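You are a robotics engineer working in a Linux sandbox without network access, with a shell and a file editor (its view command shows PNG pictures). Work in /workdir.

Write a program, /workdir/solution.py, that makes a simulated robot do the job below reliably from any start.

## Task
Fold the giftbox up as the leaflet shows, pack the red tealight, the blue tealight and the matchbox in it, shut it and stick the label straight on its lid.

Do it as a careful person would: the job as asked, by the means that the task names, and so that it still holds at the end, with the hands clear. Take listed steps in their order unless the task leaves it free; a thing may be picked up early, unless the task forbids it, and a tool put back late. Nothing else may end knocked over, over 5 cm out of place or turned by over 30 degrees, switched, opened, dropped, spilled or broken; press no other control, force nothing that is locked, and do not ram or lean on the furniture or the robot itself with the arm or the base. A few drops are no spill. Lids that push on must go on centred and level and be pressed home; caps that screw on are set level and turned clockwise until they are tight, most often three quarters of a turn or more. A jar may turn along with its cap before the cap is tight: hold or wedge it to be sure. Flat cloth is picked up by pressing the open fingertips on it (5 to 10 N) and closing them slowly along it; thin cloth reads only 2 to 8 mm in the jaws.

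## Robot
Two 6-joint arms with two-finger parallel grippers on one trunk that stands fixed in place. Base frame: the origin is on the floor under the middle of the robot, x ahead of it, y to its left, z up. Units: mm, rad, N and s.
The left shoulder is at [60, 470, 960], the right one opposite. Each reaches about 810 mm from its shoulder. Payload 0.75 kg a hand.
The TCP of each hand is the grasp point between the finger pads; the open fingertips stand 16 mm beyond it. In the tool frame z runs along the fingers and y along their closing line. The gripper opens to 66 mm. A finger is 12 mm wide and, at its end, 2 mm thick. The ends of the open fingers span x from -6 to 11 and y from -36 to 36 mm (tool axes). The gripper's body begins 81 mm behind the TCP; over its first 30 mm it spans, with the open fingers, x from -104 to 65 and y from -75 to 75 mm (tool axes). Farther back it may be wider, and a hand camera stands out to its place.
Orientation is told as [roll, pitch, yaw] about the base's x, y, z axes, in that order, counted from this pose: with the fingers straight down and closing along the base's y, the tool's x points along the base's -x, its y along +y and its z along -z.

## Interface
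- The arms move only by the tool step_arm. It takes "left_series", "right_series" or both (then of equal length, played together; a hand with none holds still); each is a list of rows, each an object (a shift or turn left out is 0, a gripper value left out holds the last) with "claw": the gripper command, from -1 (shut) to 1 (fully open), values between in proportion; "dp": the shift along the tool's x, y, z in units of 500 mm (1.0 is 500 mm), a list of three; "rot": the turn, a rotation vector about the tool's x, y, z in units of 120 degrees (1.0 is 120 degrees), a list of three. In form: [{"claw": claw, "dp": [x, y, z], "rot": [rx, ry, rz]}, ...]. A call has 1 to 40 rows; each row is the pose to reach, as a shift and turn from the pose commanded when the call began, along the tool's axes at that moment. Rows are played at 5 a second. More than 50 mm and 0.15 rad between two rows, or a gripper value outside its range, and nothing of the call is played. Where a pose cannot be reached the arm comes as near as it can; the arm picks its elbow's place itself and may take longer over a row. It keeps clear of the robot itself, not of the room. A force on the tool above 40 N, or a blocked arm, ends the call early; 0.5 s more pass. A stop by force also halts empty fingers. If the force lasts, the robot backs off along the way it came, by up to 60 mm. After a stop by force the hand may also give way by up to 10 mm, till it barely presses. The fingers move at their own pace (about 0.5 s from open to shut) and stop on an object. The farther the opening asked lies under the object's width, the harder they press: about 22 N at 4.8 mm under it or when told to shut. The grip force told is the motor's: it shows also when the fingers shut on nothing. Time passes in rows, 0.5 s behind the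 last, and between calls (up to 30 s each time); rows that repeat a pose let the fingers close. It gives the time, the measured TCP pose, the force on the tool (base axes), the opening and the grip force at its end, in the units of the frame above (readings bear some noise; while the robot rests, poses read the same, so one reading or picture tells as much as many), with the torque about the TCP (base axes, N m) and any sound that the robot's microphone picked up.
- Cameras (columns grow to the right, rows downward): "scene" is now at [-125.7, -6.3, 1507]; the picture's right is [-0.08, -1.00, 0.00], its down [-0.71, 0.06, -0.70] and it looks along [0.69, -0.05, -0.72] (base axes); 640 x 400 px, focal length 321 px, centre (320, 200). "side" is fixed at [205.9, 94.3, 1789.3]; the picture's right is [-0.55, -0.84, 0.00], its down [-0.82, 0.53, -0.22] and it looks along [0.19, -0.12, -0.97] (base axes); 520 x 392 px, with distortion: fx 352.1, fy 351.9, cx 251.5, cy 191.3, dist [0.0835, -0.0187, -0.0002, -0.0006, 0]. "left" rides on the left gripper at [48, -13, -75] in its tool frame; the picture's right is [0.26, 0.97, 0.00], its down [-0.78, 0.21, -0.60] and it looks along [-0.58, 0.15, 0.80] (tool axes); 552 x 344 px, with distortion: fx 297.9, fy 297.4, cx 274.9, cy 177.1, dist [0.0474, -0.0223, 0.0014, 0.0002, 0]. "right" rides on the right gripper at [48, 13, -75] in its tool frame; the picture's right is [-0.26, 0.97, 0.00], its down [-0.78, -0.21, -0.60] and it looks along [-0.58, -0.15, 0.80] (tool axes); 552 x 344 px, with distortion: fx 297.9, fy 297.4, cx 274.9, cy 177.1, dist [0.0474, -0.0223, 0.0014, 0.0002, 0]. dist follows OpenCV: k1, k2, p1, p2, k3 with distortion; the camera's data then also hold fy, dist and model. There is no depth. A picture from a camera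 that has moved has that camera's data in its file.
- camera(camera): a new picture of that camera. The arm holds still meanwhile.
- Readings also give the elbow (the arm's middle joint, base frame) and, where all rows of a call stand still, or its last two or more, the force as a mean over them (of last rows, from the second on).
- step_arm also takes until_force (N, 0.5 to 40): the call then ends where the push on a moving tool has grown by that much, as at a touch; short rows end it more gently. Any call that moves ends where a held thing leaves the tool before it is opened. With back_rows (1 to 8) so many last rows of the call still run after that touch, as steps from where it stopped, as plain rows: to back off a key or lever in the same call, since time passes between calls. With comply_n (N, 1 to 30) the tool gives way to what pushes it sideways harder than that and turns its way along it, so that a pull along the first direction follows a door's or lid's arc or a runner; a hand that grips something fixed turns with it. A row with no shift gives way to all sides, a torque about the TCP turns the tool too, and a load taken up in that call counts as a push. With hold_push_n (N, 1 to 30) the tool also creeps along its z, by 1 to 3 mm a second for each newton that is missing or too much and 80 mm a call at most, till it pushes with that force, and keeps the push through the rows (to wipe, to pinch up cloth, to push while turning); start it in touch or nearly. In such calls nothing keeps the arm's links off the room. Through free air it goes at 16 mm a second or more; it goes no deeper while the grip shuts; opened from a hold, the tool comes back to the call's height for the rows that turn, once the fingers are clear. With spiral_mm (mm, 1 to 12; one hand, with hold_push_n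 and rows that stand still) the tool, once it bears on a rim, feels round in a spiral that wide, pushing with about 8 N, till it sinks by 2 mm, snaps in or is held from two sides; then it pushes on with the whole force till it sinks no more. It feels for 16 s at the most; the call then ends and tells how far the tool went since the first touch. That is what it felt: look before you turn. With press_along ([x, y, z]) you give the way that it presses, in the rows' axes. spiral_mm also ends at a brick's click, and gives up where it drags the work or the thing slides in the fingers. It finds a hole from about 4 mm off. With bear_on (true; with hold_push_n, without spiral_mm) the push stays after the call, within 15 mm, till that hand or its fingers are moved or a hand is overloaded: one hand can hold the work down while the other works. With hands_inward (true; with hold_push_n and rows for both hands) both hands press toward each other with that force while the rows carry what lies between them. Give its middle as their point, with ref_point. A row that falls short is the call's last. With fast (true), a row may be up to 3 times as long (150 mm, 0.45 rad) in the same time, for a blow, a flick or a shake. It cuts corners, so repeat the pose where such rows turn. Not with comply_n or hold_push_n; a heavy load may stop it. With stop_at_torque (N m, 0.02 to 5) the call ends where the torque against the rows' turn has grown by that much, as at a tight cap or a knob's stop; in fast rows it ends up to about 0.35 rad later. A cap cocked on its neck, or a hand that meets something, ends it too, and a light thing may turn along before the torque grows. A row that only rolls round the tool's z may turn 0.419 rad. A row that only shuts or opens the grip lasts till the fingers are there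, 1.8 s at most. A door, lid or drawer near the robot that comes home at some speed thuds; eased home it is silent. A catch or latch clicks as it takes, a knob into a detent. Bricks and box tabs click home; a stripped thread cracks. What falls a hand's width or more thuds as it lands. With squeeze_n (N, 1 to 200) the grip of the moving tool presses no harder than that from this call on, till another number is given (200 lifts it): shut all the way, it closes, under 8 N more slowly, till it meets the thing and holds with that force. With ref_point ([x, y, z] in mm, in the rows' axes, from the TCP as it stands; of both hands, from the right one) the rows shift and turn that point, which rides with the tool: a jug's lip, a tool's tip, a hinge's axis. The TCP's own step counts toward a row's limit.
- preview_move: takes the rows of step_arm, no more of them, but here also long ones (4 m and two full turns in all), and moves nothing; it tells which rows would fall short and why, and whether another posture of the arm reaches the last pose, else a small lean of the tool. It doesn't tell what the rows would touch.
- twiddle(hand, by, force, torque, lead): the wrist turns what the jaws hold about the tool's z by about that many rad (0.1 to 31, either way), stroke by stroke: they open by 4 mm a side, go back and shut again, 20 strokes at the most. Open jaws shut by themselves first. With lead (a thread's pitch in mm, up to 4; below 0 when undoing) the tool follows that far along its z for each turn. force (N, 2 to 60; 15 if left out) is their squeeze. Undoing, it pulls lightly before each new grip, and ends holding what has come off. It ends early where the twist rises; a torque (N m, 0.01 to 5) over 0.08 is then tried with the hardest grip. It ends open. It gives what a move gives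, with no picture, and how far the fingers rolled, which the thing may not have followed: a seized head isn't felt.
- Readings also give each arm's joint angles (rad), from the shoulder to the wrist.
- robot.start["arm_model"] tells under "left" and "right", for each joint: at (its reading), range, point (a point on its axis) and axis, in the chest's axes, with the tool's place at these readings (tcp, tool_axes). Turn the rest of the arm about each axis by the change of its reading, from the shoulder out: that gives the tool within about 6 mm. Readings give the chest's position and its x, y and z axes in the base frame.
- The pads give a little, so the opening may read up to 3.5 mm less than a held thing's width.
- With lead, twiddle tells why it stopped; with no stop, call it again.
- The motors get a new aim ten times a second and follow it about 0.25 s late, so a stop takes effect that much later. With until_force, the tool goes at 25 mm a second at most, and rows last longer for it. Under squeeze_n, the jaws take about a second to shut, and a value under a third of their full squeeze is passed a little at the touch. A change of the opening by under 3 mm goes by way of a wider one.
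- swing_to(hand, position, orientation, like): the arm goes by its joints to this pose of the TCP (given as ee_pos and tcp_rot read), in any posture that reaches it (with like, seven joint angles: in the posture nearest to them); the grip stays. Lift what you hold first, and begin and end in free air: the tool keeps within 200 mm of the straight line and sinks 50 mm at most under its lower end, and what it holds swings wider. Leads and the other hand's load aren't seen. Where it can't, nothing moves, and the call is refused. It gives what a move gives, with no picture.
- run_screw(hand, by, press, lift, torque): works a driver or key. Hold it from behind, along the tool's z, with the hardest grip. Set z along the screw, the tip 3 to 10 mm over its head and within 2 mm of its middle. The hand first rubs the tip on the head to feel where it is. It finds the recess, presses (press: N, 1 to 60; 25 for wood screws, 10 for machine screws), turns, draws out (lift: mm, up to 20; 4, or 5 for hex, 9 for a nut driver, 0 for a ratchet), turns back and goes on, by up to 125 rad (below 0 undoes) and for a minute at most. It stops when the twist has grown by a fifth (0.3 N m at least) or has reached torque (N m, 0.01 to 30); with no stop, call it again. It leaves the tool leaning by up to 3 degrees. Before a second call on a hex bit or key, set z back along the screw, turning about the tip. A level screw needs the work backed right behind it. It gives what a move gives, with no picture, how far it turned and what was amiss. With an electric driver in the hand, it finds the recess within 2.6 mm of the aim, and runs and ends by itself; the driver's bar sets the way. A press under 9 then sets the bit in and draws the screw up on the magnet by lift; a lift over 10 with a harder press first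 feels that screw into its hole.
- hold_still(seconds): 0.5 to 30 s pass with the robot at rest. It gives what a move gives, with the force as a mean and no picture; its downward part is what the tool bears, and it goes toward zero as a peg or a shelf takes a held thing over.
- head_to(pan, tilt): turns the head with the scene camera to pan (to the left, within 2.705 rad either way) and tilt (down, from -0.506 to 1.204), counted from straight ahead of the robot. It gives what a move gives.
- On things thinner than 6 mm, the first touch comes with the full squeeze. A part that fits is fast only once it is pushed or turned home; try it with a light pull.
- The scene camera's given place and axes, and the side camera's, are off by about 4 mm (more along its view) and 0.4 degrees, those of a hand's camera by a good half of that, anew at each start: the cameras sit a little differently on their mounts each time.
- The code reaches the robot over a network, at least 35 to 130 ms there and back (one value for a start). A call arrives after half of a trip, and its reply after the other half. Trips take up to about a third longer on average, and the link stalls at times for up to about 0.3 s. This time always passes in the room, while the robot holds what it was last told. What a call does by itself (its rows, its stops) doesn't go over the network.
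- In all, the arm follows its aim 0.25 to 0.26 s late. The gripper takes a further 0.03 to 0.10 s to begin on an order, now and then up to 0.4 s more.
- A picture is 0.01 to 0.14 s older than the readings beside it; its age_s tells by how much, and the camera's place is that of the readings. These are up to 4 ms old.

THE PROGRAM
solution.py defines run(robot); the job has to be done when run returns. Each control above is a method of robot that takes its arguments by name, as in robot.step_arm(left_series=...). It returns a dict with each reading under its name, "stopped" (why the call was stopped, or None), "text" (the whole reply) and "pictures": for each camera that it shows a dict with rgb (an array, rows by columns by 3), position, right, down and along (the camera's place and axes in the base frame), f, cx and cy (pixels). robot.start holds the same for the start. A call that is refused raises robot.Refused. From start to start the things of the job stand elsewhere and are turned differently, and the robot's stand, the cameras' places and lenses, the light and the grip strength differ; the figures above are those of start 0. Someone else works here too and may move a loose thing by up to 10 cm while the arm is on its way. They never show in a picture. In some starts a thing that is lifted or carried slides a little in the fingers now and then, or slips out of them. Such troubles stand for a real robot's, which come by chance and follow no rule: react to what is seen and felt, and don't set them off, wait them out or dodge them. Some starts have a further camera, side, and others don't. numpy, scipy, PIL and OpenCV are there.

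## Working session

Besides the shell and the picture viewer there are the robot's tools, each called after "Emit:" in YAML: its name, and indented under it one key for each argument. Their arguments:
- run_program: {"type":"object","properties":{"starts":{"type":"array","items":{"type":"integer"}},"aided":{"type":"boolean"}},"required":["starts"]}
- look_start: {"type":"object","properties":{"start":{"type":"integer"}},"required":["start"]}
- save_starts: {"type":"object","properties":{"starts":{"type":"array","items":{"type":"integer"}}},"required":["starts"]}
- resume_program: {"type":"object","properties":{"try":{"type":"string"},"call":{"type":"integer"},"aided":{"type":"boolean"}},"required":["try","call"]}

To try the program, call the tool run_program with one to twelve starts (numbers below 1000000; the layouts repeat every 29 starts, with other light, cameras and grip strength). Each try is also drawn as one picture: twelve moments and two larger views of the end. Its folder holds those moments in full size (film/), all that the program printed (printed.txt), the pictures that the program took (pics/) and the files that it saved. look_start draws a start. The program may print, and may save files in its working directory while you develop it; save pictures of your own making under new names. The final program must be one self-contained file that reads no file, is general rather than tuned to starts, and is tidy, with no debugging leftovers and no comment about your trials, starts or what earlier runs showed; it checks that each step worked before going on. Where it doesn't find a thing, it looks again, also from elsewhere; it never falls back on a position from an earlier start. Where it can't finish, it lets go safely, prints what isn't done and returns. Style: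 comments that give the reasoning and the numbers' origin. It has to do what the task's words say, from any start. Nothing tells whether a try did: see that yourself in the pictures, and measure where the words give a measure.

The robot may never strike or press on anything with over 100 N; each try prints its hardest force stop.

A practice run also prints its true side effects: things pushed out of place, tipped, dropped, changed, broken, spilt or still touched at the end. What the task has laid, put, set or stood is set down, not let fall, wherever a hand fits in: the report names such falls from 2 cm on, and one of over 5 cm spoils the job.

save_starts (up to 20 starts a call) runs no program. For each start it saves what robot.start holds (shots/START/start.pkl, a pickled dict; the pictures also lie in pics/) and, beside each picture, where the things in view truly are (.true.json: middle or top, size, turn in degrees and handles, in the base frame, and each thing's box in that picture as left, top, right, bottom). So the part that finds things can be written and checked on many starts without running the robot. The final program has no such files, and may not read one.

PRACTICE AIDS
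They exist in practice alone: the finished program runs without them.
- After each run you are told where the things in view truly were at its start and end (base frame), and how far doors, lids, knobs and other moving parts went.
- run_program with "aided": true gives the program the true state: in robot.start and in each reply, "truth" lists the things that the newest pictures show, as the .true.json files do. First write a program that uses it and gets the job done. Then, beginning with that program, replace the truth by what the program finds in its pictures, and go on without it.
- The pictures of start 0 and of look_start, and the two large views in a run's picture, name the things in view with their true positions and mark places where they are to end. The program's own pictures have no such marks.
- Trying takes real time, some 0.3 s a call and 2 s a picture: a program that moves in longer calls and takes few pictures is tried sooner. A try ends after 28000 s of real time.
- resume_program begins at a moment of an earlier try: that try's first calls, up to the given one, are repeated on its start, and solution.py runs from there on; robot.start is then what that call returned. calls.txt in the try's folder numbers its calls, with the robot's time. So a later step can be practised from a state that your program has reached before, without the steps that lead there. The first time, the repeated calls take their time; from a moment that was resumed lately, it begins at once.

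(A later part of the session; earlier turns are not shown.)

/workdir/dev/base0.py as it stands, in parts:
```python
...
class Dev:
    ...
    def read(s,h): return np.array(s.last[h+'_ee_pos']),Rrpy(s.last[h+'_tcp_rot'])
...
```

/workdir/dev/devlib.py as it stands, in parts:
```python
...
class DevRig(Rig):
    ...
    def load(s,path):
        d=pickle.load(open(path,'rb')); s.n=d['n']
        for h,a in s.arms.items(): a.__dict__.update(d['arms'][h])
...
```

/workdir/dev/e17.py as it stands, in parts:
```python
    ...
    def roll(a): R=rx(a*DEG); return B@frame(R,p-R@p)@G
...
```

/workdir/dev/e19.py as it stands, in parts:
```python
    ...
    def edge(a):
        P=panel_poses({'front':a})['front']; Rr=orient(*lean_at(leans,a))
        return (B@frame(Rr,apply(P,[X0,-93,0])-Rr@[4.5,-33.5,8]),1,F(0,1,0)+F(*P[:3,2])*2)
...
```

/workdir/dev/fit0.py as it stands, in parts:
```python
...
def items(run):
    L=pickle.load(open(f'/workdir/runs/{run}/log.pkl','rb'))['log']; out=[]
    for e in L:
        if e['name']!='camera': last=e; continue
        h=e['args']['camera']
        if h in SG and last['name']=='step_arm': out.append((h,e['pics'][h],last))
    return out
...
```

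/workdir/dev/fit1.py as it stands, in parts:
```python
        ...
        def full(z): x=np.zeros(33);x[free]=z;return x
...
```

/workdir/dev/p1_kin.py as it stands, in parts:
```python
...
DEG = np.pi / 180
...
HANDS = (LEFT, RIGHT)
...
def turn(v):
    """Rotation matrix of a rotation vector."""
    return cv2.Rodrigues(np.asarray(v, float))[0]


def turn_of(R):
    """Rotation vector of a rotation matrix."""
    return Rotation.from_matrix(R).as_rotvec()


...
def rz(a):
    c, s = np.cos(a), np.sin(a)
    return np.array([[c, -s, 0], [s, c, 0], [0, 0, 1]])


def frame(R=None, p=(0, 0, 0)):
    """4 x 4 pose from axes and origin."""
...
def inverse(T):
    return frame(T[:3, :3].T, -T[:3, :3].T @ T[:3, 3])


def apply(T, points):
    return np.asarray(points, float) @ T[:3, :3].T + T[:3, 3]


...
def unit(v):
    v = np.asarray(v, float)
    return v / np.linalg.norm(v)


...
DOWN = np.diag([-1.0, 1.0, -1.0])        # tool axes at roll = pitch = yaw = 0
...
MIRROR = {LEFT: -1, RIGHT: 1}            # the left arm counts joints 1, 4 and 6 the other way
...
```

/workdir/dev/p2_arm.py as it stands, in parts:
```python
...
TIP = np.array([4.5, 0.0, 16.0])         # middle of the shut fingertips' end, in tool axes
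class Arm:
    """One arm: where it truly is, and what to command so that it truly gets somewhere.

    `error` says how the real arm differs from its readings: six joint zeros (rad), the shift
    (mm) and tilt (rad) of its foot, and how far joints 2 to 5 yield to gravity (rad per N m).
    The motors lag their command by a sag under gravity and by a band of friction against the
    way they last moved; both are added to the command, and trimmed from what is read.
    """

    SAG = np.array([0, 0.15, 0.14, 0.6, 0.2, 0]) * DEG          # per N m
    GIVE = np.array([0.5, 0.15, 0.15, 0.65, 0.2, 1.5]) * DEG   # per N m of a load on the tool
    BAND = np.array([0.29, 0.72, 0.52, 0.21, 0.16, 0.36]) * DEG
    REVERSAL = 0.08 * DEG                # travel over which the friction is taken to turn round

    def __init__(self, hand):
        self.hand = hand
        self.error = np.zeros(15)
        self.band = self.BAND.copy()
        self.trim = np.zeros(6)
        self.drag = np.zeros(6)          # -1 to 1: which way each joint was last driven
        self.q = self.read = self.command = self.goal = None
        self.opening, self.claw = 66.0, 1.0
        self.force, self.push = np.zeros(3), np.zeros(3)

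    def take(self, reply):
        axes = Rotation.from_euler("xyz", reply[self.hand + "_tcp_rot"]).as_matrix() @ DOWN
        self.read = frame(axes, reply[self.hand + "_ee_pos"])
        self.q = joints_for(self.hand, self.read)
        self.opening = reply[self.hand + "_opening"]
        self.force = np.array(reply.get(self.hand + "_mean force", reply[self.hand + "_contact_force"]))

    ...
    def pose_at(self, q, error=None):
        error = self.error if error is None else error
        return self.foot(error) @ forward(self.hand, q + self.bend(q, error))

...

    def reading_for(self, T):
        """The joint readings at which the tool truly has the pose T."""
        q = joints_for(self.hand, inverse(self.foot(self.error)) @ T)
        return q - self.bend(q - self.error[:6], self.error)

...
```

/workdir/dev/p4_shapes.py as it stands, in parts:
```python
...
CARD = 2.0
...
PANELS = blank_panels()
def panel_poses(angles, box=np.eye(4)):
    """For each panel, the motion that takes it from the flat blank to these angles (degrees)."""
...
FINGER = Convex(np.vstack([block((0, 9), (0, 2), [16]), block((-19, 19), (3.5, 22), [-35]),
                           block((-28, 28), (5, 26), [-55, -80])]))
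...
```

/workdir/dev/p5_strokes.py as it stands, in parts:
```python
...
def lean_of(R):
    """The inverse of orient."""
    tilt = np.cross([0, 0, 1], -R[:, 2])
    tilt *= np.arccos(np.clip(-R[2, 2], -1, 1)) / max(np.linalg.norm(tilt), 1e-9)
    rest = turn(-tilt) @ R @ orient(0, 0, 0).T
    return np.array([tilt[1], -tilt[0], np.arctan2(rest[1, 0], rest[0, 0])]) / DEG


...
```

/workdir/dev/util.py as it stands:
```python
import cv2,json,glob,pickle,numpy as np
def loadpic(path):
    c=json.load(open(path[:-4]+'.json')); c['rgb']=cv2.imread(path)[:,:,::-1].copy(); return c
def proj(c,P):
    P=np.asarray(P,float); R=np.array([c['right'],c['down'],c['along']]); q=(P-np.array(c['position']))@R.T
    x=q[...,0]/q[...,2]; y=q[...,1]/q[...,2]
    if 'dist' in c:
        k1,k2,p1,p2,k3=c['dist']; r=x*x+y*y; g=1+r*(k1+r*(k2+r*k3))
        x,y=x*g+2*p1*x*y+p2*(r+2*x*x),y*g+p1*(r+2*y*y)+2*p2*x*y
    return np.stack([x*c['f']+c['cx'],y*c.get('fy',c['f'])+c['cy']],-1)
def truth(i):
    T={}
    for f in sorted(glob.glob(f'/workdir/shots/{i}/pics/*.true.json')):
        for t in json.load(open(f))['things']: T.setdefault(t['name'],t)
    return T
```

```bash
cd /workdir; cat mont.py; python3 - <<'E'
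import cv2,numpy as np,glob,os
ds=sorted(int(os.path.basename(d)) for d in glob.glob('shots/*'))
print(ds)
ims=[]
for i in ds[:42]:
    im=cv2.imread(f'shots/{i}/pics/000_scene.png'); im=im[120:330,110:530]; im=cv2.resize(im,None,fx=.62,fy=.62,interpolation=cv2.INTER_AREA); cv2.putText(im,str(i),(2,12),0,.45,(0,255,255),1); ims.append(im)
cv2.imwrite('pics/a.png',np.vstack([np.hstack(ims[k:k+6]) for k in range(0,42,6)]))
E
```

```text
import cv2,sys,numpy as np
# mont.py out cols scale files...
out,cols,sc=sys.argv[1],int(sys.argv[2]),float(sys.argv[3])
ims=[]
for f in sys.argv[4:]:
    im=cv2.imread(f)
    if im is None: continue
    if '_right' in f or '_left' in f: im=im[::-1,::-1]
    im=cv2.resize(im,None,fx=sc,fy=sc,interpolation=cv2.INTER_CUBIC if sc>1 else cv2.INTER_AREA)
    cv2.putText(im,f.split('/')[-1][:-4],(3,14),0,0.5,(0,255,255),1)
    ims.append(im)
H=max(i.shape[0] for i in ims);W=max(i.shape[1] for i in ims)
n=(len(ims)+cols-1)//cols
M=np.zeros((H*n,W*cols,3),np.uint8)
for k,i in enumerate(ims): M[k//cols*H:k//cols*H+i.shape[0],k%cols*W:k%cols*W+i.shape[1]]=i
cv2.imwrite(out,M)
[0, 1, 2, 3, 4, 5, 6, 7, 8, 9, 10, 11, 12, 13, 14, 15, 16, 17, 18, 19, 20, 21, 22, 23, 24, 25, 26, 27, 28, 29, 30, 43, 45, 58, 87, 116, 1001, 1002, 1003, 1004, 1005, 50001, 50002, 50003, 50004, 777001, 777002, 777003, 777004]
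```

View /workdir/pics/a.png

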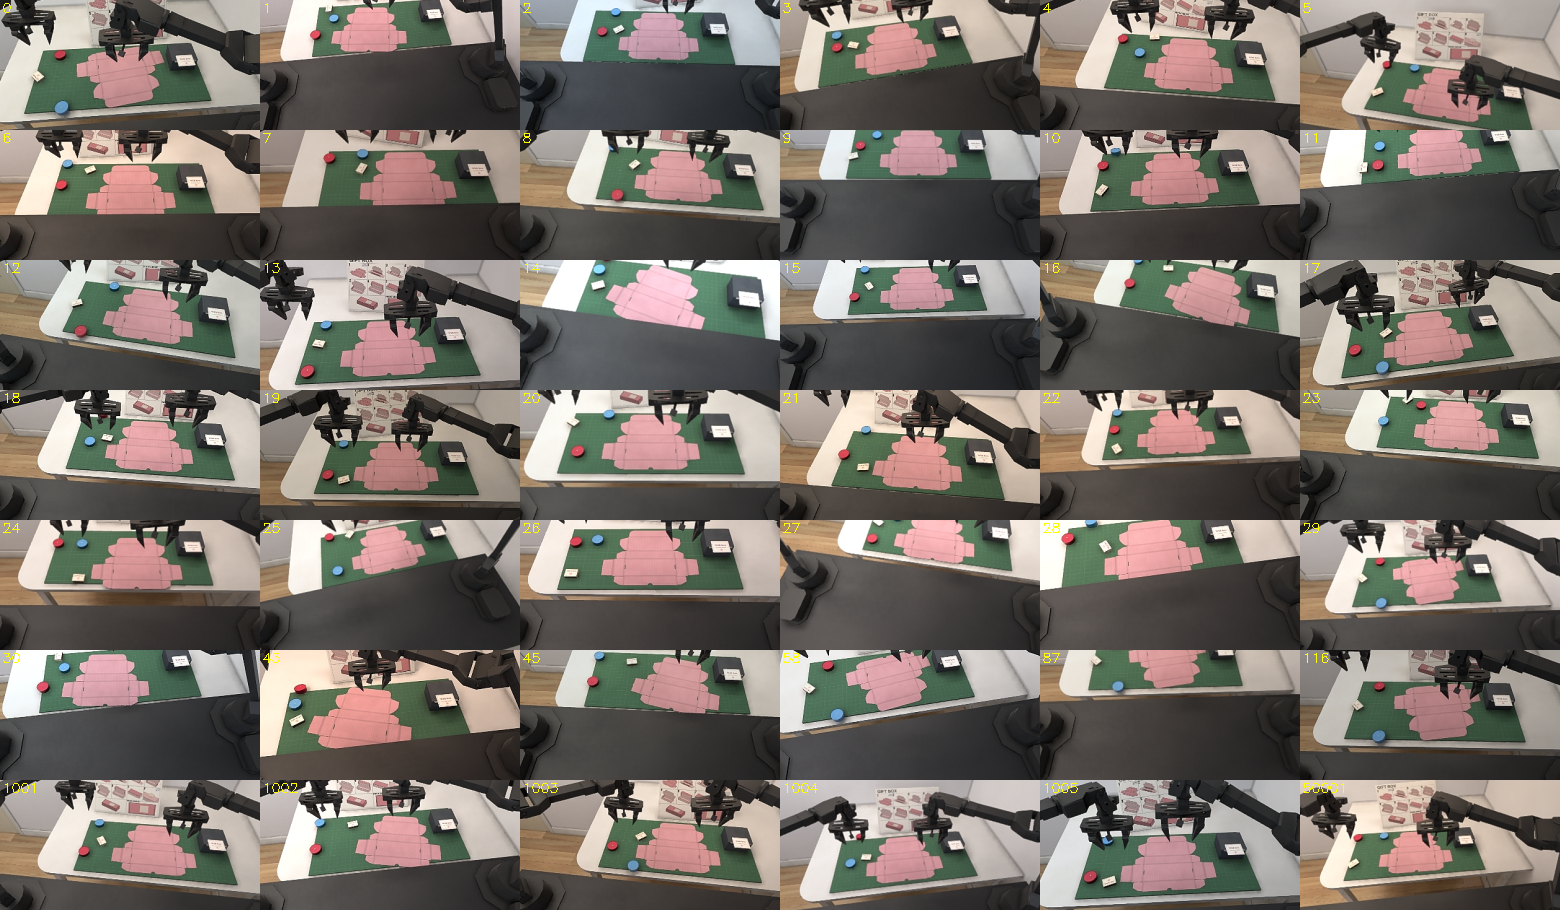

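```bash
cd /workdir; python3 - <<'E'
import cv2,numpy as np,glob,os,pickle
ch=[]
for i in range(29):
    s=pickle.load(open(f'shots/{i}/start.pkl','rb')); ch.append(np.r_[s['chest position'],s['head pan, tilt'],s['pictures']['scene']['f'],s['pictures']['left']['f'],s['pictures']['left']['rgb'].shape[:2],s['pictures']['scene']['rgb'].shape[:2]])
ch=np.array(ch); np.set_printoptions(suppress=True,precision=2,linewidth=200); print(ch.min(0),ch.max(0)); print(s.keys()); print({k:v for k,v in s['pictures']['left'].items() if k!='rgb'}); print({k:v for k,v in s['pictures']['scene'].items() if k!='rgb'})
E
ls runs/0{13,20,21,22,23}_start4/pics; python3 mont.py pics/a.png 2 1.3 runs/005_start4/pics/$(ls runs/005_start4/pics | grep png | sed -n 7p) runs/005_start4/pics/$(ls runs/005_start4/pics | grep png | sed -n 20p) runs/005_start4/pics/$(ls runs/005_start4/pics | grep png | sed -n 33p) runs/024_start4/pics/123_scene.png
```

```text
[ -0.2   -0.3  959.7   -0.24   0.68 238.4  297.9  344.   552.   400.   640.  ] [  0.2    0.2  960.3    0.18   1.12 329.   297.9  344.   552.   400.   640.  ]
dict_keys(['stopped', 'text', 'time_s', 'left_ee_pos', 'left_tcp_rot', 'left_contact_force', 'left_torque', 'left_opening', 'left_grasp_force', 'left_joint angles', 'left_elbow', 'right_ee_pos', 'right_tcp_rot', 'right_contact_force', 'right_torque', 'right_opening', 'right_grasp_force', 'right_joint angles', 'right_elbow', 'chest position', 'chest axes', 'head pan, tilt', 'pictures', 'arm_model'])
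{'position': array([ 252. ,  174. , 1154.3]), 'right': array([-0.25,  0.97,  0.02]), 'down': array([0.79, 0.19, 0.59]), 'along': array([ 0.57,  0.16, -0.81]), 'f': 297.9, 'cx': 274.9, 'cy': 177.1, 'fy': 297.4, 'dist': array([ 0.05, -0.02,  0.  ,  0.  ,  0.  ]), 'model': 'radial', 'age_s': 0.042}
{'position': array([-143.9,   -9.3, 1485.1]), 'right': array([-0.15, -0.99,  0.  ]), 'down': array([-0.88,  0.13, -0.45]), 'along': array([ 0.45, -0.07, -0.89]), 'f': 310.4, 'cx': 320.0, 'cy': 200.0, 'age_s': 0.049}
runs/013_start4/pics:
000_left.json
000_left.png
000_right.json
000_right.png
000_scene.json
000_scene.png
000_side.json
000_side.png
018_left.json
018_left.png
020_left.json
020_left.png
024_left.json
024_left.png
029_left.json
029_left.png

runs/020_start4/pics:
032_scene.json
032_scene.png
046_scene.json
046_scene.png

runs/021_start4/pics:
069_left.json
069_left.png
074_scene.json
074_scene.png
080_scene.json
080_scene.png

runs/022_start4/pics:
000_left.json
000_left.png
000_right.json
000_right.png
000_scene.json
000_scene.png
000_side.json
000_side.png
058_scene.json
058_scene.png

runs/023_start4/pics:
099_scene.json
099_scene.png
100_left.json
100_left.png
105_scene.json
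105_scene.png
```

View /workdir/pics/a.png

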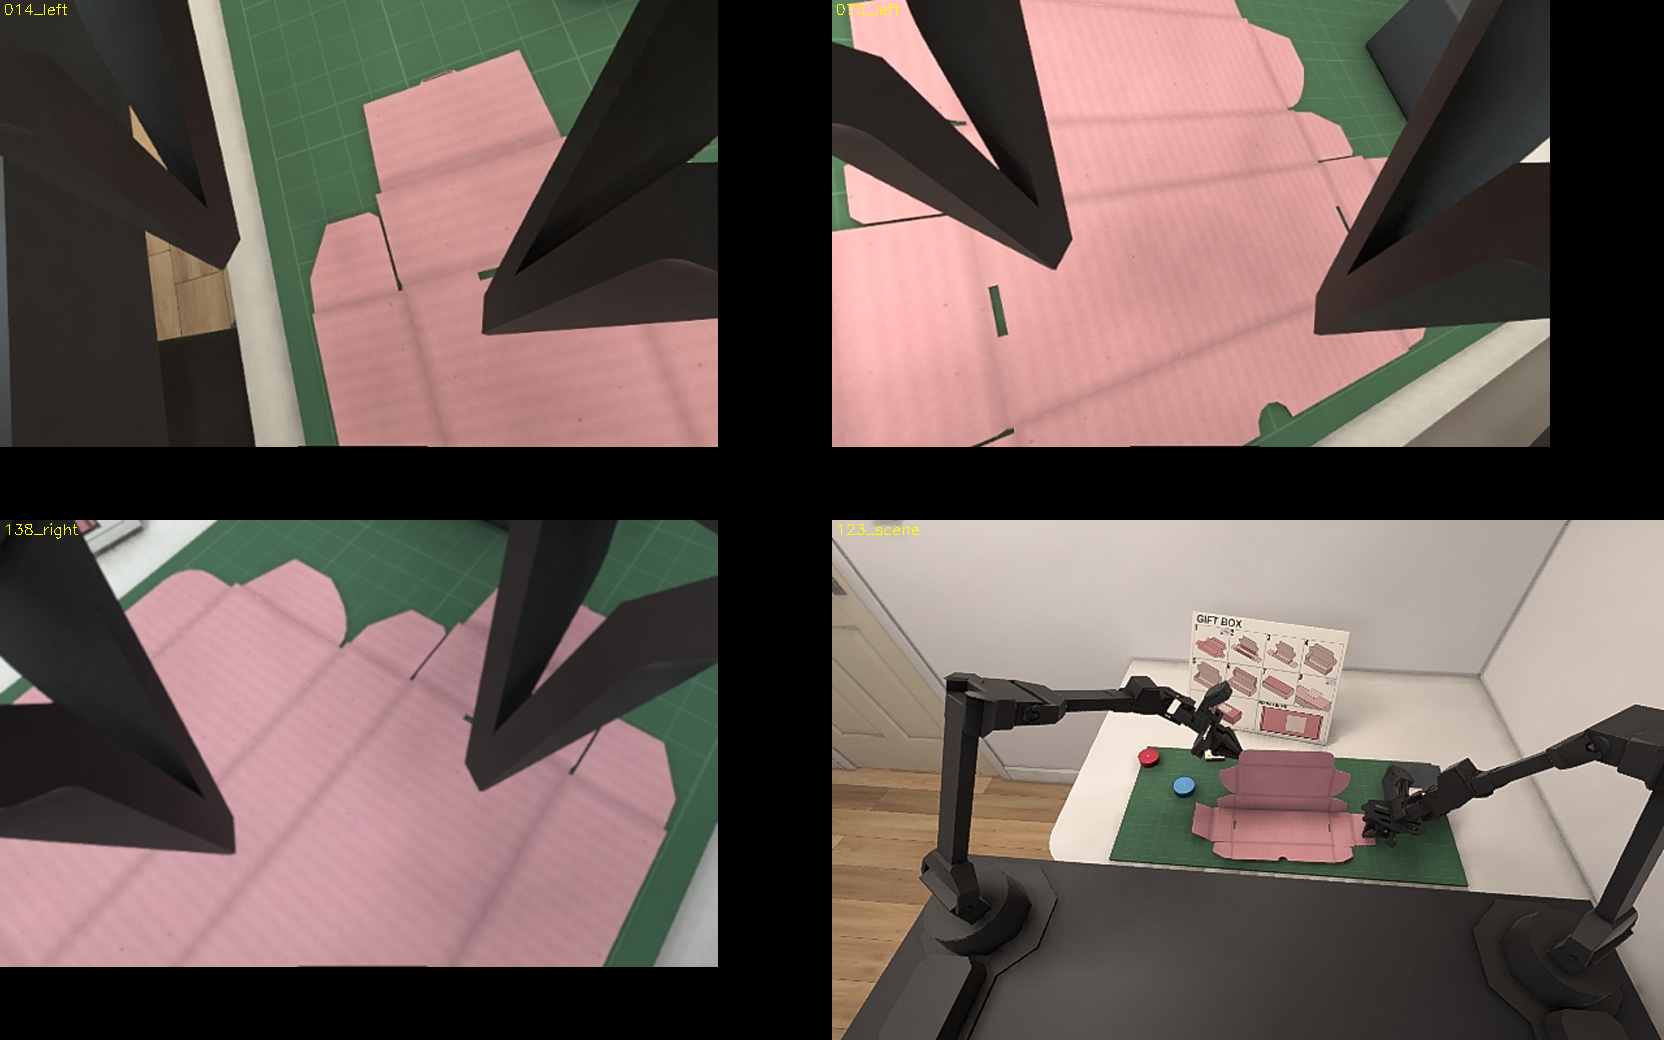

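```bash
cd /workdir/dev; cat > t.py <<'E'
from util import *
import os
np.set_printoptions(suppress=True,precision=2,linewidth=200)
ds=sorted(int(os.path.basename(d)) for d in glob.glob('../shots/*'))
S={}
def add(k,v): S.setdefault(k,[]).append(v)
for i in ds:
    T=truth(i); c=loadpic(f'../shots/{i}/pics/000_scene.png'); im=c['rgb'].astype(float)+1
    def at(P,r=1):
        u,v=proj(c,P).round().astype(int); return np.median(im[v-r:v+r+1,u-r:u+r+1].reshape(-1,3),0)
    b=np.array(T['giftbox']['centre']); 
    add('card',at(b,3)); 
    for k in('red tealight','blue tealight','matchbox','label'):
        if k in T: add(k,at(np.array(T[k]['centre'])+[0,0,T[k]['size'][2]/2],2))
    add('mat',at(b+[-40,-290,0],2) if i%29 else at([330,-200,748])); add('plat',at([100,0,833],3)); add('table',at([560,490,740],2))
for k,v in S.items():
    v=np.array(v); L=np.log(v); f=np.c_[v,L[:,0]+L[:,2]-2*L[:,1],L[:,0]-L[:,2],L[:,0]-L[:,1]]
    print(k,'\n',np.percentile(f,[0,10,50,90,100],axis=0))
import pickle
exec(open('p1_kin.py').read())
for i in ds[:6]:
    s=pickle.load(open(f'../shots/{i}/start.pkl','rb'))
    for h in HANDS:
        p=s['pictures'][h]; R=Rotation.from_euler('xyz',s[h+'_tcp_rot']).as_matrix()@DOWN
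        M=inverse(frame(R,s[h+'_ee_pos']))@frame(np.array([p['right'],p['down'],p['along']]).T,p['position']); print(h,M[:3,3],turn_of(M[:3,:3])/DEG,p['f'],p['cx'],p['cy'],p['dist'])
E
python3 t.py
```

```text
card 
 [[182.   124.   123.     0.31   0.14   0.24]
 [198.8  139.6  140.8    0.33   0.24   0.3 ]
 [214.   152.   156.     0.36   0.32   0.34]
 [235.4  169.2  174.6    0.39   0.4    0.38]
 [256.   200.   216.     0.4    0.45   0.43]]
red tealight 
 [[ 41.    40.    37.    -0.05   0.1    0.02]
 [187.6   61.6   76.     1.15   0.76   0.96]
 [212.    72.    86.     1.27   0.88   1.07]
 [233.2   83.2  103.2    1.38   0.96   1.16]
 [250.   100.   123.     1.52   1.09   1.31]]
blue tealight 
 [[ 52.    51.    47.    -0.31  -0.91  -0.57]
 [101.   146.   180.4   -0.19  -0.7   -0.44]
 [117.   173.   215.    -0.16  -0.61  -0.38]
 [131.   192.2  245.2   -0.12  -0.55  -0.35]
 [147.   227.   256.     0.09   0.1    0.05]]
matchbox 
 [[213.   201.   174.    -0.13  -0.02  -0.02]
 [232.6  213.   196.6   -0.07   0.04   0.01]
 [253.   237.   218.    -0.02   0.13   0.05]
 [256.   254.   244.4    0.04   0.21   0.12]
 [256.   256.   256.     0.09   0.24   0.15]]
label 
 [[212.   193.   178.    -0.07  -0.04  -0.02]
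 [220.4  203.   192.4   -0.02   0.03   0.  ]
 [243.   226.   213.     0.01   0.12   0.06]
 [256.   252.6  244.2    0.04   0.18   0.11]
 [256.   256.   256.     0.11   0.26   0.17]]
mat 
 [[ 50.    71.    50.    -0.7   -0.27  -0.44]
 [ 60.6   86.    63.8   -0.65  -0.16  -0.38]
 [ 66.    93.    69.    -0.62  -0.06  -0.34]
 [ 73.   103.4   81.    -0.59   0.02  -0.3 ]
 [ 84.   128.   104.    -0.58   0.09  -0.25]]
plat 
 [[50.   47.   43.   -0.03 -0.12 -0.06]
 [59.   53.8  50.8  -0.02 -0.01  0.  ]
 [65.   61.   59.    0.03  0.09  0.06]
 [71.2  67.4  68.2   0.05  0.17  0.1 ]
 [83.   84.   85.    0.08  0.26  0.15]]
table 
 [[147.   137.   129.    -0.05  -0.1   -0.07]
 [167.8  159.4  151.6   -0.04  -0.    -0.01]
 [240.   237.   227.    -0.     0.06   0.03]
 [256.   256.   253.4    0.02   0.13   0.06]
 [256.   256.   256.     0.04   0.16   0.1 ]]
left [ 46.42 -13.2  -74.54] [-31.18 -24.    72.32] 297.9 274.9 177.1 [ 0.05 -0.02  0.    0.    0.  ]
right [ 48.07  13.09 -74.38] [-25.67 -33.41 100.76] 297.9 274.9 177.1 [ 0.05 -0.02  0.    0.    0.  ]
left [ 48.24 -11.3  -74.23] [-31.15 -23.99  72.43] 297.9 274.9 177.1 [ 0.05 -0.02  0.    0.    0.  ]
right [ 47.87  12.27 -74.3 ] [-25.66 -33.39 100.85] 297.9 274.9 177.1 [ 0.05 -0.02  0.    0.    0.  ]
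left [ 46.57 -13.   -74.3 ] [-31.25 -23.98  72.44] 297.9 274.9 177.1 [ 0.05 -0.02  0.    0.    0.  ]
right [ 47.54  13.09 -74.49] [-25.83 -33.32 100.76] 297.9 274.9 177.1 [ 0.05 -0.02  0.    0.    0.  ]
left [ 48.53 -11.66 -74.22] [-31.07 -23.96  72.34] 297.9 274.9 177.1 [ 0.05 -0.02  0.    0.    0.  ]
right [ 47.73  12.25 -74.24] [-25.62 -33.3  100.7 ] 297.9 274.9 177.1 [ 0.05 -0.02  0.    0.    0.  ]
left [ 48.42 -11.88 -74.52] [-31.2  -23.87  72.4 ] 297.9 274.9 177.1 [ 0.05 -0.02  0.    0.    0.  ]
right [ 47.55  12.38 -74.46] [-25.64 -33.21 100.69] 297.9 274.9 177.1 [ 0.05 -0.02  0.    0.    0.  ]
left [ 47.99 -13.97 -74.66] [-31.14 -23.96  72.41] 297.9 274.9 177.1 [ 0.05 -0.02  0.    0.    0.  ]
right [ 47.49  13.16 -74.37] [-25.64 -33.41 100.81] 297.9 274.9 177.1 [ 0.05 -0.02  0.    0.    0.  ]
```

```bash
cd /workdir/dev; python3 - <<'E'
import re
s=open('p2_arm.py').read()
s=s.replace('''    (mm) and tilt (rad) of its foot, and how far joints 2 to 5 yield to gravity (rad per N m).
''','''    (mm) and tilt (rad) of its foot, how far joints 2 to 5 yield to gravity (rad per N m), and
    the turn and shift of the camera on its mount. SPREAD is the size to expect of each.
''')
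s=s.replace('''    SAG = np.array(''','''    SPREAD = np.r_[[3 * DEG] * 6, [8] * 3, [0.4 * DEG] * 2, np.array([0.1, 0.15, 0.3, 0.3]) * DEG, [0.25 * DEG] * 3, [1.5] * 3]
    SAG = np.array(''')
s=s.replace("self.error = np.zeros(15)","self.error = np.zeros(len(self.SPREAD))\n        self.mount = None                # the camera's nominal pose in tool axes")
s=s.replace('''    def reading_for(self, T):''','''    def camera_at(self, q):
        return self.pose_at(q) @ self.mount @ frame(turn(self.error[15:18]), self.error[18:21])

    def reading_for(self, T):''')
open('p2_arm.py','w').write(s)
E
cat > p6_sight.py <<'E'


# ---------------------------------------------------------------- seeing

MAT = 748.0                              # height of the green board's top over the floor


def camera_pose(picture):
    axes = Rotation.from_matrix(np.array([picture["right"], picture["down"], picture["along"]]).T)
    return frame(axes.as_matrix(), picture["position"])


def sample(image, uv, border=0):
    """An image's values at the pixel positions uv (rows by columns by 2)."""
    return cv2.remap(image, uv.astype(np.float32), None, cv2.INTER_LINEAR, borderValue=border)


class View:
    """One picture, sorted by colour. `place()` gives the camera's pose by the present calibration.

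    log(R B / G^2) hardly changes with light or colour cast: it is 0.35 on the pink card, -0.6 on
    the green mat, 1.3 on the red tealight and 0 on all that is white, grey or black.
    """

    def __init__(self, picture, place):
        self.place = place
        self.lens = np.array([picture["f"], picture.get("fy", picture["f"])])
        self.centre = np.array([picture["cx"], picture["cy"]])
        self.dist = np.array(picture.get("dist", np.zeros(5)), float)
        self.rgb = cv2.GaussianBlur(picture["rgb"].astype(np.float32), (0, 0), 0.7)
        red, green, blue = np.log(self.rgb + 3).transpose(2, 0, 1)
        self.magenta, self.warmth = red + blue - 2 * green, red - blue
        self.card = (self.magenta > 0.17) & (self.magenta < 0.8) & (self.rgb[..., 0] > 80)
        self.blind = (self.rgb.max(2) < 95) & (self.magenta > -0.25) & ~self.card       # robot, feeder
        self.slope = np.dstack([cv2.Sobel(self.rgb[..., 0], cv2.CV_32F, 1 - k, k) / 8 for k in (0, 1)])

    def pixels(self, points):
        """Where points, given in the camera's axes, show in the picture."""
        x, y = np.moveaxis(np.clip(points[..., :2] / np.maximum(points[..., 2:], 1), -1.6, 1.6), -1, 0)
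        k1, k2, p1, p2, k3 = self.dist
        r = np.minimum(x * x + y * y, 1.6)                  # the lens model holds within the picture only
        gain = 1 + r * (k1 + r * (k2 + r * k3))
        return np.stack([x * gain + 2 * p1 * x * y + p2 * (r + 2 * x * x),
                         y * gain + 2 * p2 * x * y + p1 * (r + 2 * y * y)], -1) * self.lens + self.centre

    def project(self, points):
        return self.pixels(apply(inverse(self.place()), points))

    def rays(self, uv):
        flat = cv2.undistortPoints(((uv - self.centre) / self.lens).reshape(-1, 1, 2), np.eye(3), self.dist)
        return np.c_[flat[:, 0], np.ones(len(flat))]

    def hide(self, solid):
        """Disregard what a convex solid (corners in the camera's axes) covers."""
        points = np.vstack([np.linspace(a, b, 8) for a in solid for b in solid])
        uv = self.pixels(points[points[:, 2] > 8])
        mask = cv2.fillConvexPoly(np.zeros(self.card.shape, np.uint8), cv2.convexHull(uv.astype(np.int32)), 1)
        mask = (cv2.dilate(mask, np.ones((13, 13), np.uint8)) > 0) & (self.rgb.max(2) < 125)
        self.blind |= mask
        self.card &= ~mask

    def find_edges(self, uv, normal, reach, fits):
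        """From each point, the way along its normal to the nearest edge that `fits` (nan if none).

        `fits` is given a function that samples an image so many pixels beyond the candidates.
        """
        steps = np.arange(-reach - 1, reach + 2)
        line = uv[:, None] + steps[:, None] * normal[:, None]
        slope = sample(self.slope, line)
        across = np.abs((slope * normal[:, None]).sum(2))
        good = (across > 0.8 * np.linalg.norm(slope, axis=2)) & (across > 1.5 + 0.012 * sample(self.rgb, line)[..., 0])
        good &= fits(lambda image, by, border=0: sample(image.astype(np.float32), line + by * normal[:, None], border))
        before, peak, after = across[:, :-2], across[:, 1:-1], across[:, 2:]
        good = good[:, 1:-1] & (peak > before) & (peak >= after)
        good &= peak > 0.4 * ndimage.maximum_filter1d(peak * good, 9, axis=1)
        exact = steps[1:-1] + 0.5 * (before - after) / np.minimum(before - 2 * peak + after, -1e-6)
        best = np.where(good, np.abs(exact), np.inf).argmin(1)
        rows = np.arange(len(uv))
        return np.where(good[rows, best], exact[rows, best], np.nan)

    def sight_planes(self, uv, normal):
        """Normals of the planes through the camera and the edges that run through uv."""
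        planes = np.cross(self.rays(uv), self.rays(uv + normal @ [[0, 1], [-1, 0]]))
        return planes * self.lens[0] / np.linalg.norm(planes[:, :2], axis=1)[:, None]


def rim_samples():
    """Points 4 mm apart on all panels' rims: the panel's number, the point, the way outward."""
    rows = []
    for number, (_, _, _, outline) in enumerate(PANELS.values()):
        corners = np.array(outline, float)
        for a, b in zip(corners, np.roll(corners, -1, 0)):
            count = int(np.linalg.norm(b - a) / 4)
            outward = unit([b[1] - a[1], a[0] - b[0]]) if count else np.zeros(2)
            outward *= np.sign(outward @ (a - corners.mean(0)))
            rows += [(number, *(a + (b - a) * (k + 0.5) / count), *outward) for k in range(count)]
    rows = np.array(rows)
    x, y = np.abs(rows[:, 1]), rows[:, 2]
    rows = rows[~((x < 13) & (y < -90)) & ~((x > 210) & (np.abs(y) < 13))]       # the thumb notch, the tabs
    flat = np.zeros(len(rows))
    return rows[:, 0].astype(int), np.c_[rows[:, 1:3], flat], np.c_[rows[:, 3:5], flat]


NAMES = list(PANELS)
RIM_PANEL, RIM_POINT, RIM_OUTWARD = rim_samples()
PANEL_SIDES = [ConvexHull(panel[3]).equations for panel in PANELS.values()]


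class Box:
    """The giftbox as last seen: `place` (x, y, yaw) on the mat and the angles of its creases."""

    def __init__(self, place):
        self.place = np.array(place, float)
        self.folds = np.zeros(len(NAMES))

    def __getitem__(self, name):
        return self.folds[NAMES.index(name)]

    def __setitem__(self, name, angle):
        self.folds[NAMES.index(name)] = angle

    @property
    def angles(self):
        return dict(zip(NAMES, self.folds))

    @property
    def frame(self):
        return frame(rz(self.place[2]), [*self.place[:2], MAT])

    def poses(self):
        return np.array(list(panel_poses(self.angles, self.frame).values()))

    def edges(self, view):
        """Rim points that the view can show: panel, point, pixel, normal, and if card lies behind."""
        poses = inverse(view.place()) @ self.poses()
        R, origin = poses[RIM_PANEL, :3, :3], poses[RIM_PANEL, :3, 3]
        point, outward = np.einsum("nij,nj->ni", R, RIM_POINT) + origin, np.einsum("nij,nj->ni", R, RIM_OUTWARD)
        along = np.cross(R[:, :, 2], outward)
        aside = np.cross(along, point)
        aside *= (np.sign((aside * outward).sum(1) + 1e-9) / np.linalg.norm(aside, axis=1))[:, None]
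        # Of the card's two faces, the one whose rim shows farther out makes the edge.
        upper = CARD * ((aside * R[:, :, 2]).sum(1) > 0)[:, None]
        point = point + upper * R[:, :, 2]
        uv = view.pixels(point)
        normal = (view.pixels(point + along) - uv) @ [[0, 1], [-1, 0]]
        length = np.linalg.norm(normal, axis=1)
        normal *= (np.sign(((view.pixels(point + aside) - uv) * normal).sum(1)) / np.maximum(length, 1e-9))[:, None]
        beyond = point + 2.5 * aside
        first = np.full(len(point), np.inf)                 # depth of the first card on the ray just beyond the rim
        for pose, sides in zip(poses, PANEL_SIDES):
            eye, ray = -pose[:3, 3] @ pose[:3, :3], beyond @ pose[:3, :3]
            share = (CARD / 2 - eye[2]) / np.where(np.abs(ray[:, 2]) < 1e-6, 1e-6, ray[:, 2])
            hit = ((eye[:2] + share[:, None] * ray[:, :2]) @ sides[:, :2].T + sides[:, 2]).max(1) < 0.5
            first = np.where(hit & (share > 0), np.minimum(first, share * point[:, 2]), first)
        keep = (point[:, 2] > 30) & (first > point[:, 2] + 9) & (length * point[:, 2] > 0.25 * view.lens[0])
        keep &= (uv > 5).all(1) & (uv < np.array(view.card.shape[::-1]) - 6).all(1)
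        return RIM_PANEL[keep], (RIM_POINT + upper * [0, 0, 1])[keep], uv[keep], normal[keep], np.isfinite(first[keep])

    def match(self, view, reach):
        """Pair the rim points with edges in the picture."""
        panel, point, uv, normal, backed = self.edges(view)
        if not len(uv):
            return Match(view, panel, point, point, np.zeros(0), np.zeros(0), np.zeros(0, bool))

        def fits(at):
            return ((at(view.card, -2.5) > 0.6) & (at(view.blind, 3, 1) < 0.3)
                    & ((at(view.card, 2.5) > 0.5) == backed[:, None]))

        way = view.find_edges(uv, normal, reach, fits)
        hidden = sample(view.blind.astype(np.float32), uv[:, None] + np.array([[-3], [3]]) * normal[:, None]).max(1) > 0.3
        # Card against card shows only by shading, and by either face's rim: it counts for less.
        weight = np.where(backed, 0.3, 1.0)
        planes = view.sight_planes(uv + np.nan_to_num(way)[:, None] * normal, normal)
        return Match(view, panel, point, planes, weight * np.isfinite(way), weight * ~hidden, backed)


class Match:
    """Model points and the planes of sight that they should lie in."""

    def __init__(self, view, panel, point, planes, weight, expected, backed):
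        self.view, self.panel, self.point, self.planes = view, panel, point, planes
        self.weight, self.expected, self.backed = weight, expected, backed

    def misses(self, poses):
        """In pixels."""
        poses = (inverse(self.view.place()) @ poses)[self.panel]
        seen = np.einsum("nij,nj->ni", poses[:, :3, :3], self.point) + poses[:, :3, 3]
        return (seen * self.planes).sum(1) / seen[:, 2]


def fit(model, views, unknowns, reaches=(20, 12, 6, 4, 3)):
    """Adjust unknowns until the model's edges lie on the pictures' edges.

    An unknown is (array, expected value, spread); the array is changed in place, except where
    the spread is 0. Returns the last matches.
    """
    free = [(array, k, mean[k], spread[k]) for array, mean, spread in unknowns for k in np.flatnonzero(spread)]
    for reach in reaches:
        matches = [model.match(view, reach) for view in views]
        # Neighbouring points share their errors, so ten of them count as one of 1 px.
        weight = np.concatenate([match.weight for match in matches]) / 10

        def misses():
            poses = model.poses()
            return np.concatenate([match.misses(poses) for match in matches])

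        miss, slopes = misses(), []
        for array, k, _, spread in free:
            array[k] += 0.01 * spread
            slopes.append((misses() - miss) / 0.01)
            array[k] -= 0.01 * spread
        slopes = np.array(slopes)
        off, step = np.array([(array[k] - mean) / spread for array, k, mean, spread in free]), np.zeros(len(free))
        for scale in np.array([1, 0.5, 0.3, 0.3]) * reach:
            weighted = slopes * weight / (1 + ((miss + step @ slopes) / scale) ** 2)
            step = -np.linalg.solve(weighted @ slopes.T + np.eye(len(free)), weighted @ miss + off)
        for (array, k, _, spread), change in zip(free, step):
            array[k] += change * spread
    return matches


def agreement(model, matches, within=1.5):
    """The share of the edges that should show which do show where the model has them."""
    poses = model.poses()
    found = sum((match.weight * (np.abs(match.misses(poses)) < within)).sum() for match in matches)
    return found / max(sum(match.expected.sum() for match in matches), 10)


def from_above(view, image, height, x, y, border=0):
    """An image laid on the level plane at `height`: rows follow the base's x, columns its y."""
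    grid = np.stack(np.meshgrid(x, y, [height], indexing="ij"), -1)[:, :, 0]
    return sample(image.astype(np.float32), view.project(grid), border)


def find_blank(view):
    """The flat blank, by sliding its shape over the card-coloured part of the table, or None."""
    cell = 4.0
    x, y = np.arange(0, 900, cell), np.arange(-600, 600, cell)
    seen = from_above(view, np.where(view.card, 1, np.where(view.blind, 0, -1)), MAT + CARD, x, y)
    best = (0, None)
    for yaw in np.arange(-180, 180, 4) * DEG:
        shape = np.zeros((141, 141), np.float32)
        for _, _, _, outline in PANELS.values():
            cv2.fillConvexPoly(shape, np.rint(np.array(outline) @ rz(yaw)[1::-1, :2].T / cell + 70).astype(np.int32), 1)
        scores = cv2.matchTemplate(seen, 2 * shape - cv2.dilate(shape, np.ones((9, 9))), cv2.TM_CCORR) / shape.sum()
        row, column = np.unravel_index(scores.argmax(), scores.shape)
        if scores.max() > best[0]:
            best = (scores.max(), (x[row + 70], y[column + 70], yaw))
    if best[0] < 0.6:
        return None
    box = Box(best[1])
    fit(box, [view], [(box.place, box.place.copy(), np.array([10, 10, 5 * DEG]))], (6, 4, 3, 2))
    return box
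E
cat >> devlib.py <<'E'
def overlay(model,view,reach=3,S=1.0,flip=False):
    im=cv2.resize(view.rgb.clip(0,255).astype(np.uint8)[:,:,::-1],None,fx=S,fy=S,interpolation=cv2.INTER_CUBIC)
    _,_,uv,_,backed=model.edges(view); m=model.match(view,reach); ok=(m.weight>0)&(abs(m.misses(model.poses()))<1.5)
    for p,b,o,e in zip(uv,backed,ok,m.expected):
        c=(128,128,128) if not e else ((255,255,0) if b else (0,255,255)) if o else ((255,0,0) if b else (0,0,255))
        cv2.circle(im,tuple(np.round(((p+.5)*S-.5)*8).astype(int)),8,c,-1,cv2.LINE_AA,3)
    return im[::-1,::-1].copy() if flip else im
def tile(ims,cols,out='/workdir/pics/a.png'):
    H=max(i.shape[0] for i in ims);W=max(i.shape[1] for i in ims); M=np.zeros((H*((len(ims)+cols-1)//cols),W*cols,3),np.uint8)
    for k,i in enumerate(ims): M[k//cols*H:k//cols*H+i.shape[0],k%cols*W:k%cols*W+i.shape[1]]=i
    cv2.imwrite(out,M)
E
cat > t.py <<'E'
from lib import *
from util import truth,loadpic
ds=sorted(int(os.path.basename(d)) for d in glob.glob('../shots/*'))
t0=time.time()
for i in ds[:30]:
    c=loadpic(f'../shots/{i}/pics/000_scene.png'); v=View(c,lambda:camera_pose(c)); b=find_blank(v); T=truth(i)['giftbox']
    print(i,None if b is None else (np.r_[b.place[:2]-T['centre'][:2],b.place[2]/DEG-T['yaw']],'%.2f'%agreement(b,[b.match(v,3)])),end='; ')
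print(time.time()-t0)
E
OMP_NUM_THREADS=1 python3 t.py
```

```text
0 (array([ 9.4,  5.6, -0. ]), '0.94'); 1 (array([ 1.6, 14.5,  0.3]), '0.92'); 2 (array([ 2.2, -3. ,  0.1]), '0.93'); 3 (array([-2.3, -4.5, -0.1]), '0.92'); 4 (array([-0.4, 10.2,  0.4]), '0.94'); 5 (array([ 0.2, 10.4,  0.6]), '0.94'); 6 (array([12.9, -5.3,  0. ]), '0.94'); 7 (array([-6. , 14.2,  0.2]), '0.92'); 8 (array([-7.8,  6.2, -0.3]), '0.94'); 9 (array([ 2.9,  5.3, -0.2]), '0.94'); 10 (array([5.9, 3.6, 0.1]), '0.94'); 11 (array([-4.7,  6.1,  0.4]), '0.94'); 12 (array([2.7, 3.3, 0. ]), '0.94'); 13 (array([-0.9,  1. ,  0.4]), '0.99'); 14 (array([-11.8,  -5.3,   0.1]), '0.89'); 15 (array([ 2.9, -1.7,  0.5]), '0.94'); 16 (array([-4.6,  0.7, -0.2]), '0.93'); 17 (array([3.3, 9.1, 0.6]), '0.95'); 18 (array([-5.7,  7.7,  0.2]), '0.92'); 19 (array([-5.2,  3.9,  0.3]), '0.94'); 20 (array([-7.3,  1.8,  0.1]), '0.95'); 21 (array([ 9.7,  1.5, -0. ]), '0.93'); 22 (array([-4. ,  1.9, -0.2]), '0.91'); 23 (array([3.3, 2.3, 0.3]), '0.93'); 24 (array([-1.3, -4.8, -0.3]), '0.91'); 25 (array([-6.4,  1.1, -0. ]), '0.93'); 26 (array([-2.6,  1.6,  0.3]), '0.95'); 27 (array([10.1,  3.7, -0.2]), '0.93'); 28 (array([-5.6,  2.1,  0. ]), '0.93'); 29 (array([-5.9,  0.3,  0.4]), '0.90'); 6.3132643699646
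```

```bash
cd /workdir/dev; cat >> p6_sight.py <<'E'


def hand_view(arm, picture):
    q = arm.q.copy()
    view = View(picture, lambda: arm.camera_at(q))
    finger = np.maximum(FINGER.corners, [-99, -99, -55]) + [0, arm.opening / 2, 0]
    for side in (1, -1):
        view.hide(apply(inverse(arm.mount), finger * [1, side, 1]))
    return view


def camera_mount(hand, reply):
    """The hand camera's pose in tool axes, as the robot tells it."""
    axes = Rotation.from_euler("xyz", reply[hand + "_tcp_rot"]).as_matrix() @ DOWN
    return frame(axes.T @ camera_pose(reply["pictures"][hand])[:3, :3], [47.8, 12.8 * MIRROR[hand], -74.4])
E
cat > t.py <<'E'
from lib import *
D=pickle.load(open('/workdir/runs/005_start4/log.pkl','rb')); L=D['log']; st=pickle.load(open('../shots/4/start.pkl','rb'))
box=Box((339,-50,-90*DEG)); ims=[]
for h in HANDS:
    arm=Arm(h); arm.mount=camera_mount(h,st); V=[];Q=[]
    for e in L:
        if e['name']!='camera': last=e; continue
        if e['args']['camera']==h and last['name']=='step_arm':
            arm.take(last['r']); V.append(hand_view(arm,e['pics'][h])); Q.append(arm.q.copy())
    U=[(arm.error,np.zeros(21),arm.SPREAD)]
    t0=time.time()
    for k,v in enumerate(V):
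        old=apply(arm.pose_at(Q[k]),TIP)
        fit(box,V[:k+1],U,(60,40,25,15,8,4) if k<2 else (25,10,4))
        T=inverse(box.frame)@arm.pose_at(Q[k])
        print(h,k,apply(T,TIP),lean_of(T[:3,:3]),'moved',apply(arm.pose_at(Q[k]),TIP)-old,'agree %.2f'%agreement(box,[box.match(v,3)]))
    print(time.time()-t0,arm.error[:6]/DEG,arm.error[6:9],arm.error[9:18]/DEG,arm.error[18:])
    ims+=[overlay(box,v,flip=True,S=.7) for v in V[1::4]]
tile(ims,4)
E
OMP_NUM_THREADS=1 python3 t.py
```

```text
left 0 [-148.4   48.6   40. ] [-13.5   0.1  95.7] moved [ 3.8 -4.   0.7] agree 1.02
left 1 [-121.     3.5   57.4] [-24.1  -3.6  -0.2] moved [-2.5  0.1  3. ] agree 0.82
left 2 [-116.   -49.6   93.2] [-22.4  17.5  63.6] moved [ 0.1 -0.4  0.5] agree 1.00
left 3 [-153.2  119.7   76.8] [ 10.8  -9.4 -44.2] moved [-0.9  0.6 -0.8] agree 0.94
left 4 [-95.  131.4  90.5] [ -1.5 -10.6 -25.4] moved [ 0.  -0.1  0.1] agree 0.96
left 5 [-131.6   55.9   87.3] [ -7.2  -2.8 -20. ] moved [ 0.1 -0.1 -0.1] agree 0.93
left 6 [-63.7  92.2  32.8] [-19.3 -15.9   5.4] moved [0.3 0.1 0.3] agree 0.91
left 7 [-120.9   42.    49.7] [ -1.7 -13.1  59.8] moved [0.1 0.1 0. ] agree 0.93
left 8 [-29.1 -47.1  52. ] [-11.4  28.4  72.8] moved [-0.3  0.1  0.2] agree 1.00
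left 9 [-43.9 110.   52.6] [-30.8  -8.5  87.1] moved [-0.3 -0.1 -0.3] agree 0.91
left 10 [-114.8    4.    31. ] [-11.4   2.1  -2.2] moved [-0.  0.  0.] agree 0.84
left 11 [-92.8 146.8  32.4] [ -5.5 -16.6 -69.2] moved [-0.  -0.   0.1] agree 0.98
left 12 [-100.4   79.9   44.9] [-29.9  25.8 -85.7] moved [-0.1  0.4 -0.5] agree 0.91
left 13 [-69.2 -19.7  76. ] [-8.8  8.2  7. ] moved [ 0.1 -0.   0.1] agree 0.98
left 14 [29.1 14.9 81.3] [-27.  -17.8 -80.6] moved [-0.3  0.  -0.2] agree 0.94
left 15 [-73.3 -23.8 100.4] [-17.3  19.9 -38.4] moved [ 0.  -0.1  0.1] agree 0.89
left 16 [-25.8 -35.6  81.5] [-26.8  26.1  -6.1] moved [ 0.1 -0.1 -0.1] agree 0.99
left 17 [-86.1  37.5  60.5] [ -9.1  -6.  102.1] moved [0. 0. 0.] agree 0.97
left 18 [-37.8  14.7 101.9] [  3.5 -17.4 -58.9] moved [-0.   0.  -0.1] agree 0.86
left 19 [-43.1  80.1  63.5] [-15.3   4.7  46.9] moved [-0.   0.1 -0. ] agree 0.95
left 20 [-39.4 -18.6  72.7] [-16.3  -0.3 -58.7] moved [ 0. -0. -0.] agree 0.96
left 21 [-130.9   26.9   72.7] [17.3 -9.  17.9] moved [0.1 0.  0.2] agree 0.92
5.459927320480347 [-1.6  0.7 -1.1  4.3 -2.4  3.4] [-13.8   4.4  -0.2] [ 0.  -0.  -0.   0.   0.1 -0.  -0.2 -0.  -0. ] [-1.3 -0.2  0.7]
right 0 [ 84.2 100.4  69.8] [ 20.9 -12.1  78.3] moved [-0.1 -6.9  8.3] agree 0.96
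right 1 [150.5  55.2  34.7] [ 14.   -2.9 -68.2] moved [ 1.7  2.  -0.5] agree 0.88
right 2 [160.7 -13.5  57.1] [28.3 14.6 38.9] moved [ 1.9 -0.7 -1.6] agree 0.90
right 3 [108.9  90.4 100.8] [ 10.1  18.7 -46.2] moved [ 0.7 -0.9 -1. ] agree 0.99
right 4 [149.9 139.2 103. ] [ -4.7   1.7 -79.6] moved [ 0.2  0.4 -0.5] agree 0.97
right 5 [104.3 111.6  61. ] [-16.5  16.8 -92.2] moved [-1.1 -0.7 -0.8] agree 0.93
right 6 [25.8  9.3 92.1] [ 12.8   5.4 -37.3] moved [-0.  -0.  -0.1] agree 0.97
right 7 [113.6 131.1  65. ] [ 0.9 22.9 -3.8] moved [-0.1 -0.4  0. ] agree 0.93
right 8 [107.3  23.5  58.9] [ 13.9 -15.8  18.5] moved [-0.1  0.  -0.2] agree 0.87
right 9 [167.8  -7.6 111.1] [-23.7  21.   95.5] moved [ 0.1  0.3 -0.6] agree 1.02
right 10 [151.  147.9  88.3] [14.4  6.7 32.3] moved [ 0.1 -0.   0.1] agree 0.93
right 11 [ 59.  115.5  51.2] [ 25.4  15.5 -81.5] moved [-0.1 -0.1 -0.3] agree 0.84
right 12 [-10.   44.1  68. ] [  1.1 -10.7   7.1] moved [-0.1  0.  -0.1] agree 0.96
right 13 [61.1 97.8 92.6] [  4.2  -3.  -28.8] moved [0. 0. 0.] agree 0.95
right 14 [153.  130.7  81.1] [15.4 19.8 92.2] moved [-0.  -0.1 -0.2] agree 0.90
right 15 [ 17.9 140.2 106.1] [  1.4 -12.2 -22.1] moved [-0.2  0.  -0.3] agree 0.95
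right 16 [ 30.4 118.2  78.5] [ -7.   -1.5 -55.1] moved [-0.  0.  0.] agree 0.95
right 17 [-25.7  -4.6  85.7] [  5.7  24.7 -27.1] moved [ 0. -0. -0.] agree 1.00
right 18 [156.1 131.9 104.7] [  1.6 -19.8  16. ] moved [-0.   0.  -0.1] agree 0.93
right 19 [ 83.8 -35.   75.7] [  6.8  19.3 -12.8] moved [-0. -0.  0.] agree 0.93
right 20 [ 61.4 -37.2  40.7] [18.6 28.2  0.1] moved [-0. -0.  0.] agree 0.86
right 21 [28.1 30.6 72.4] [-20.3   5.9 -25.3] moved [-0.1  0.  -0. ] agree 0.98
5.587793827056885 [-0.8  0.7  0.1  2.3 -1.4 -0.2] [-4.2 -3.2  1.5] [ 0.3 -0.5 -0.   0.   0.2  0.2 -0.4 -0.1 -0.1] [-0.8  0.7 -4.3]
```

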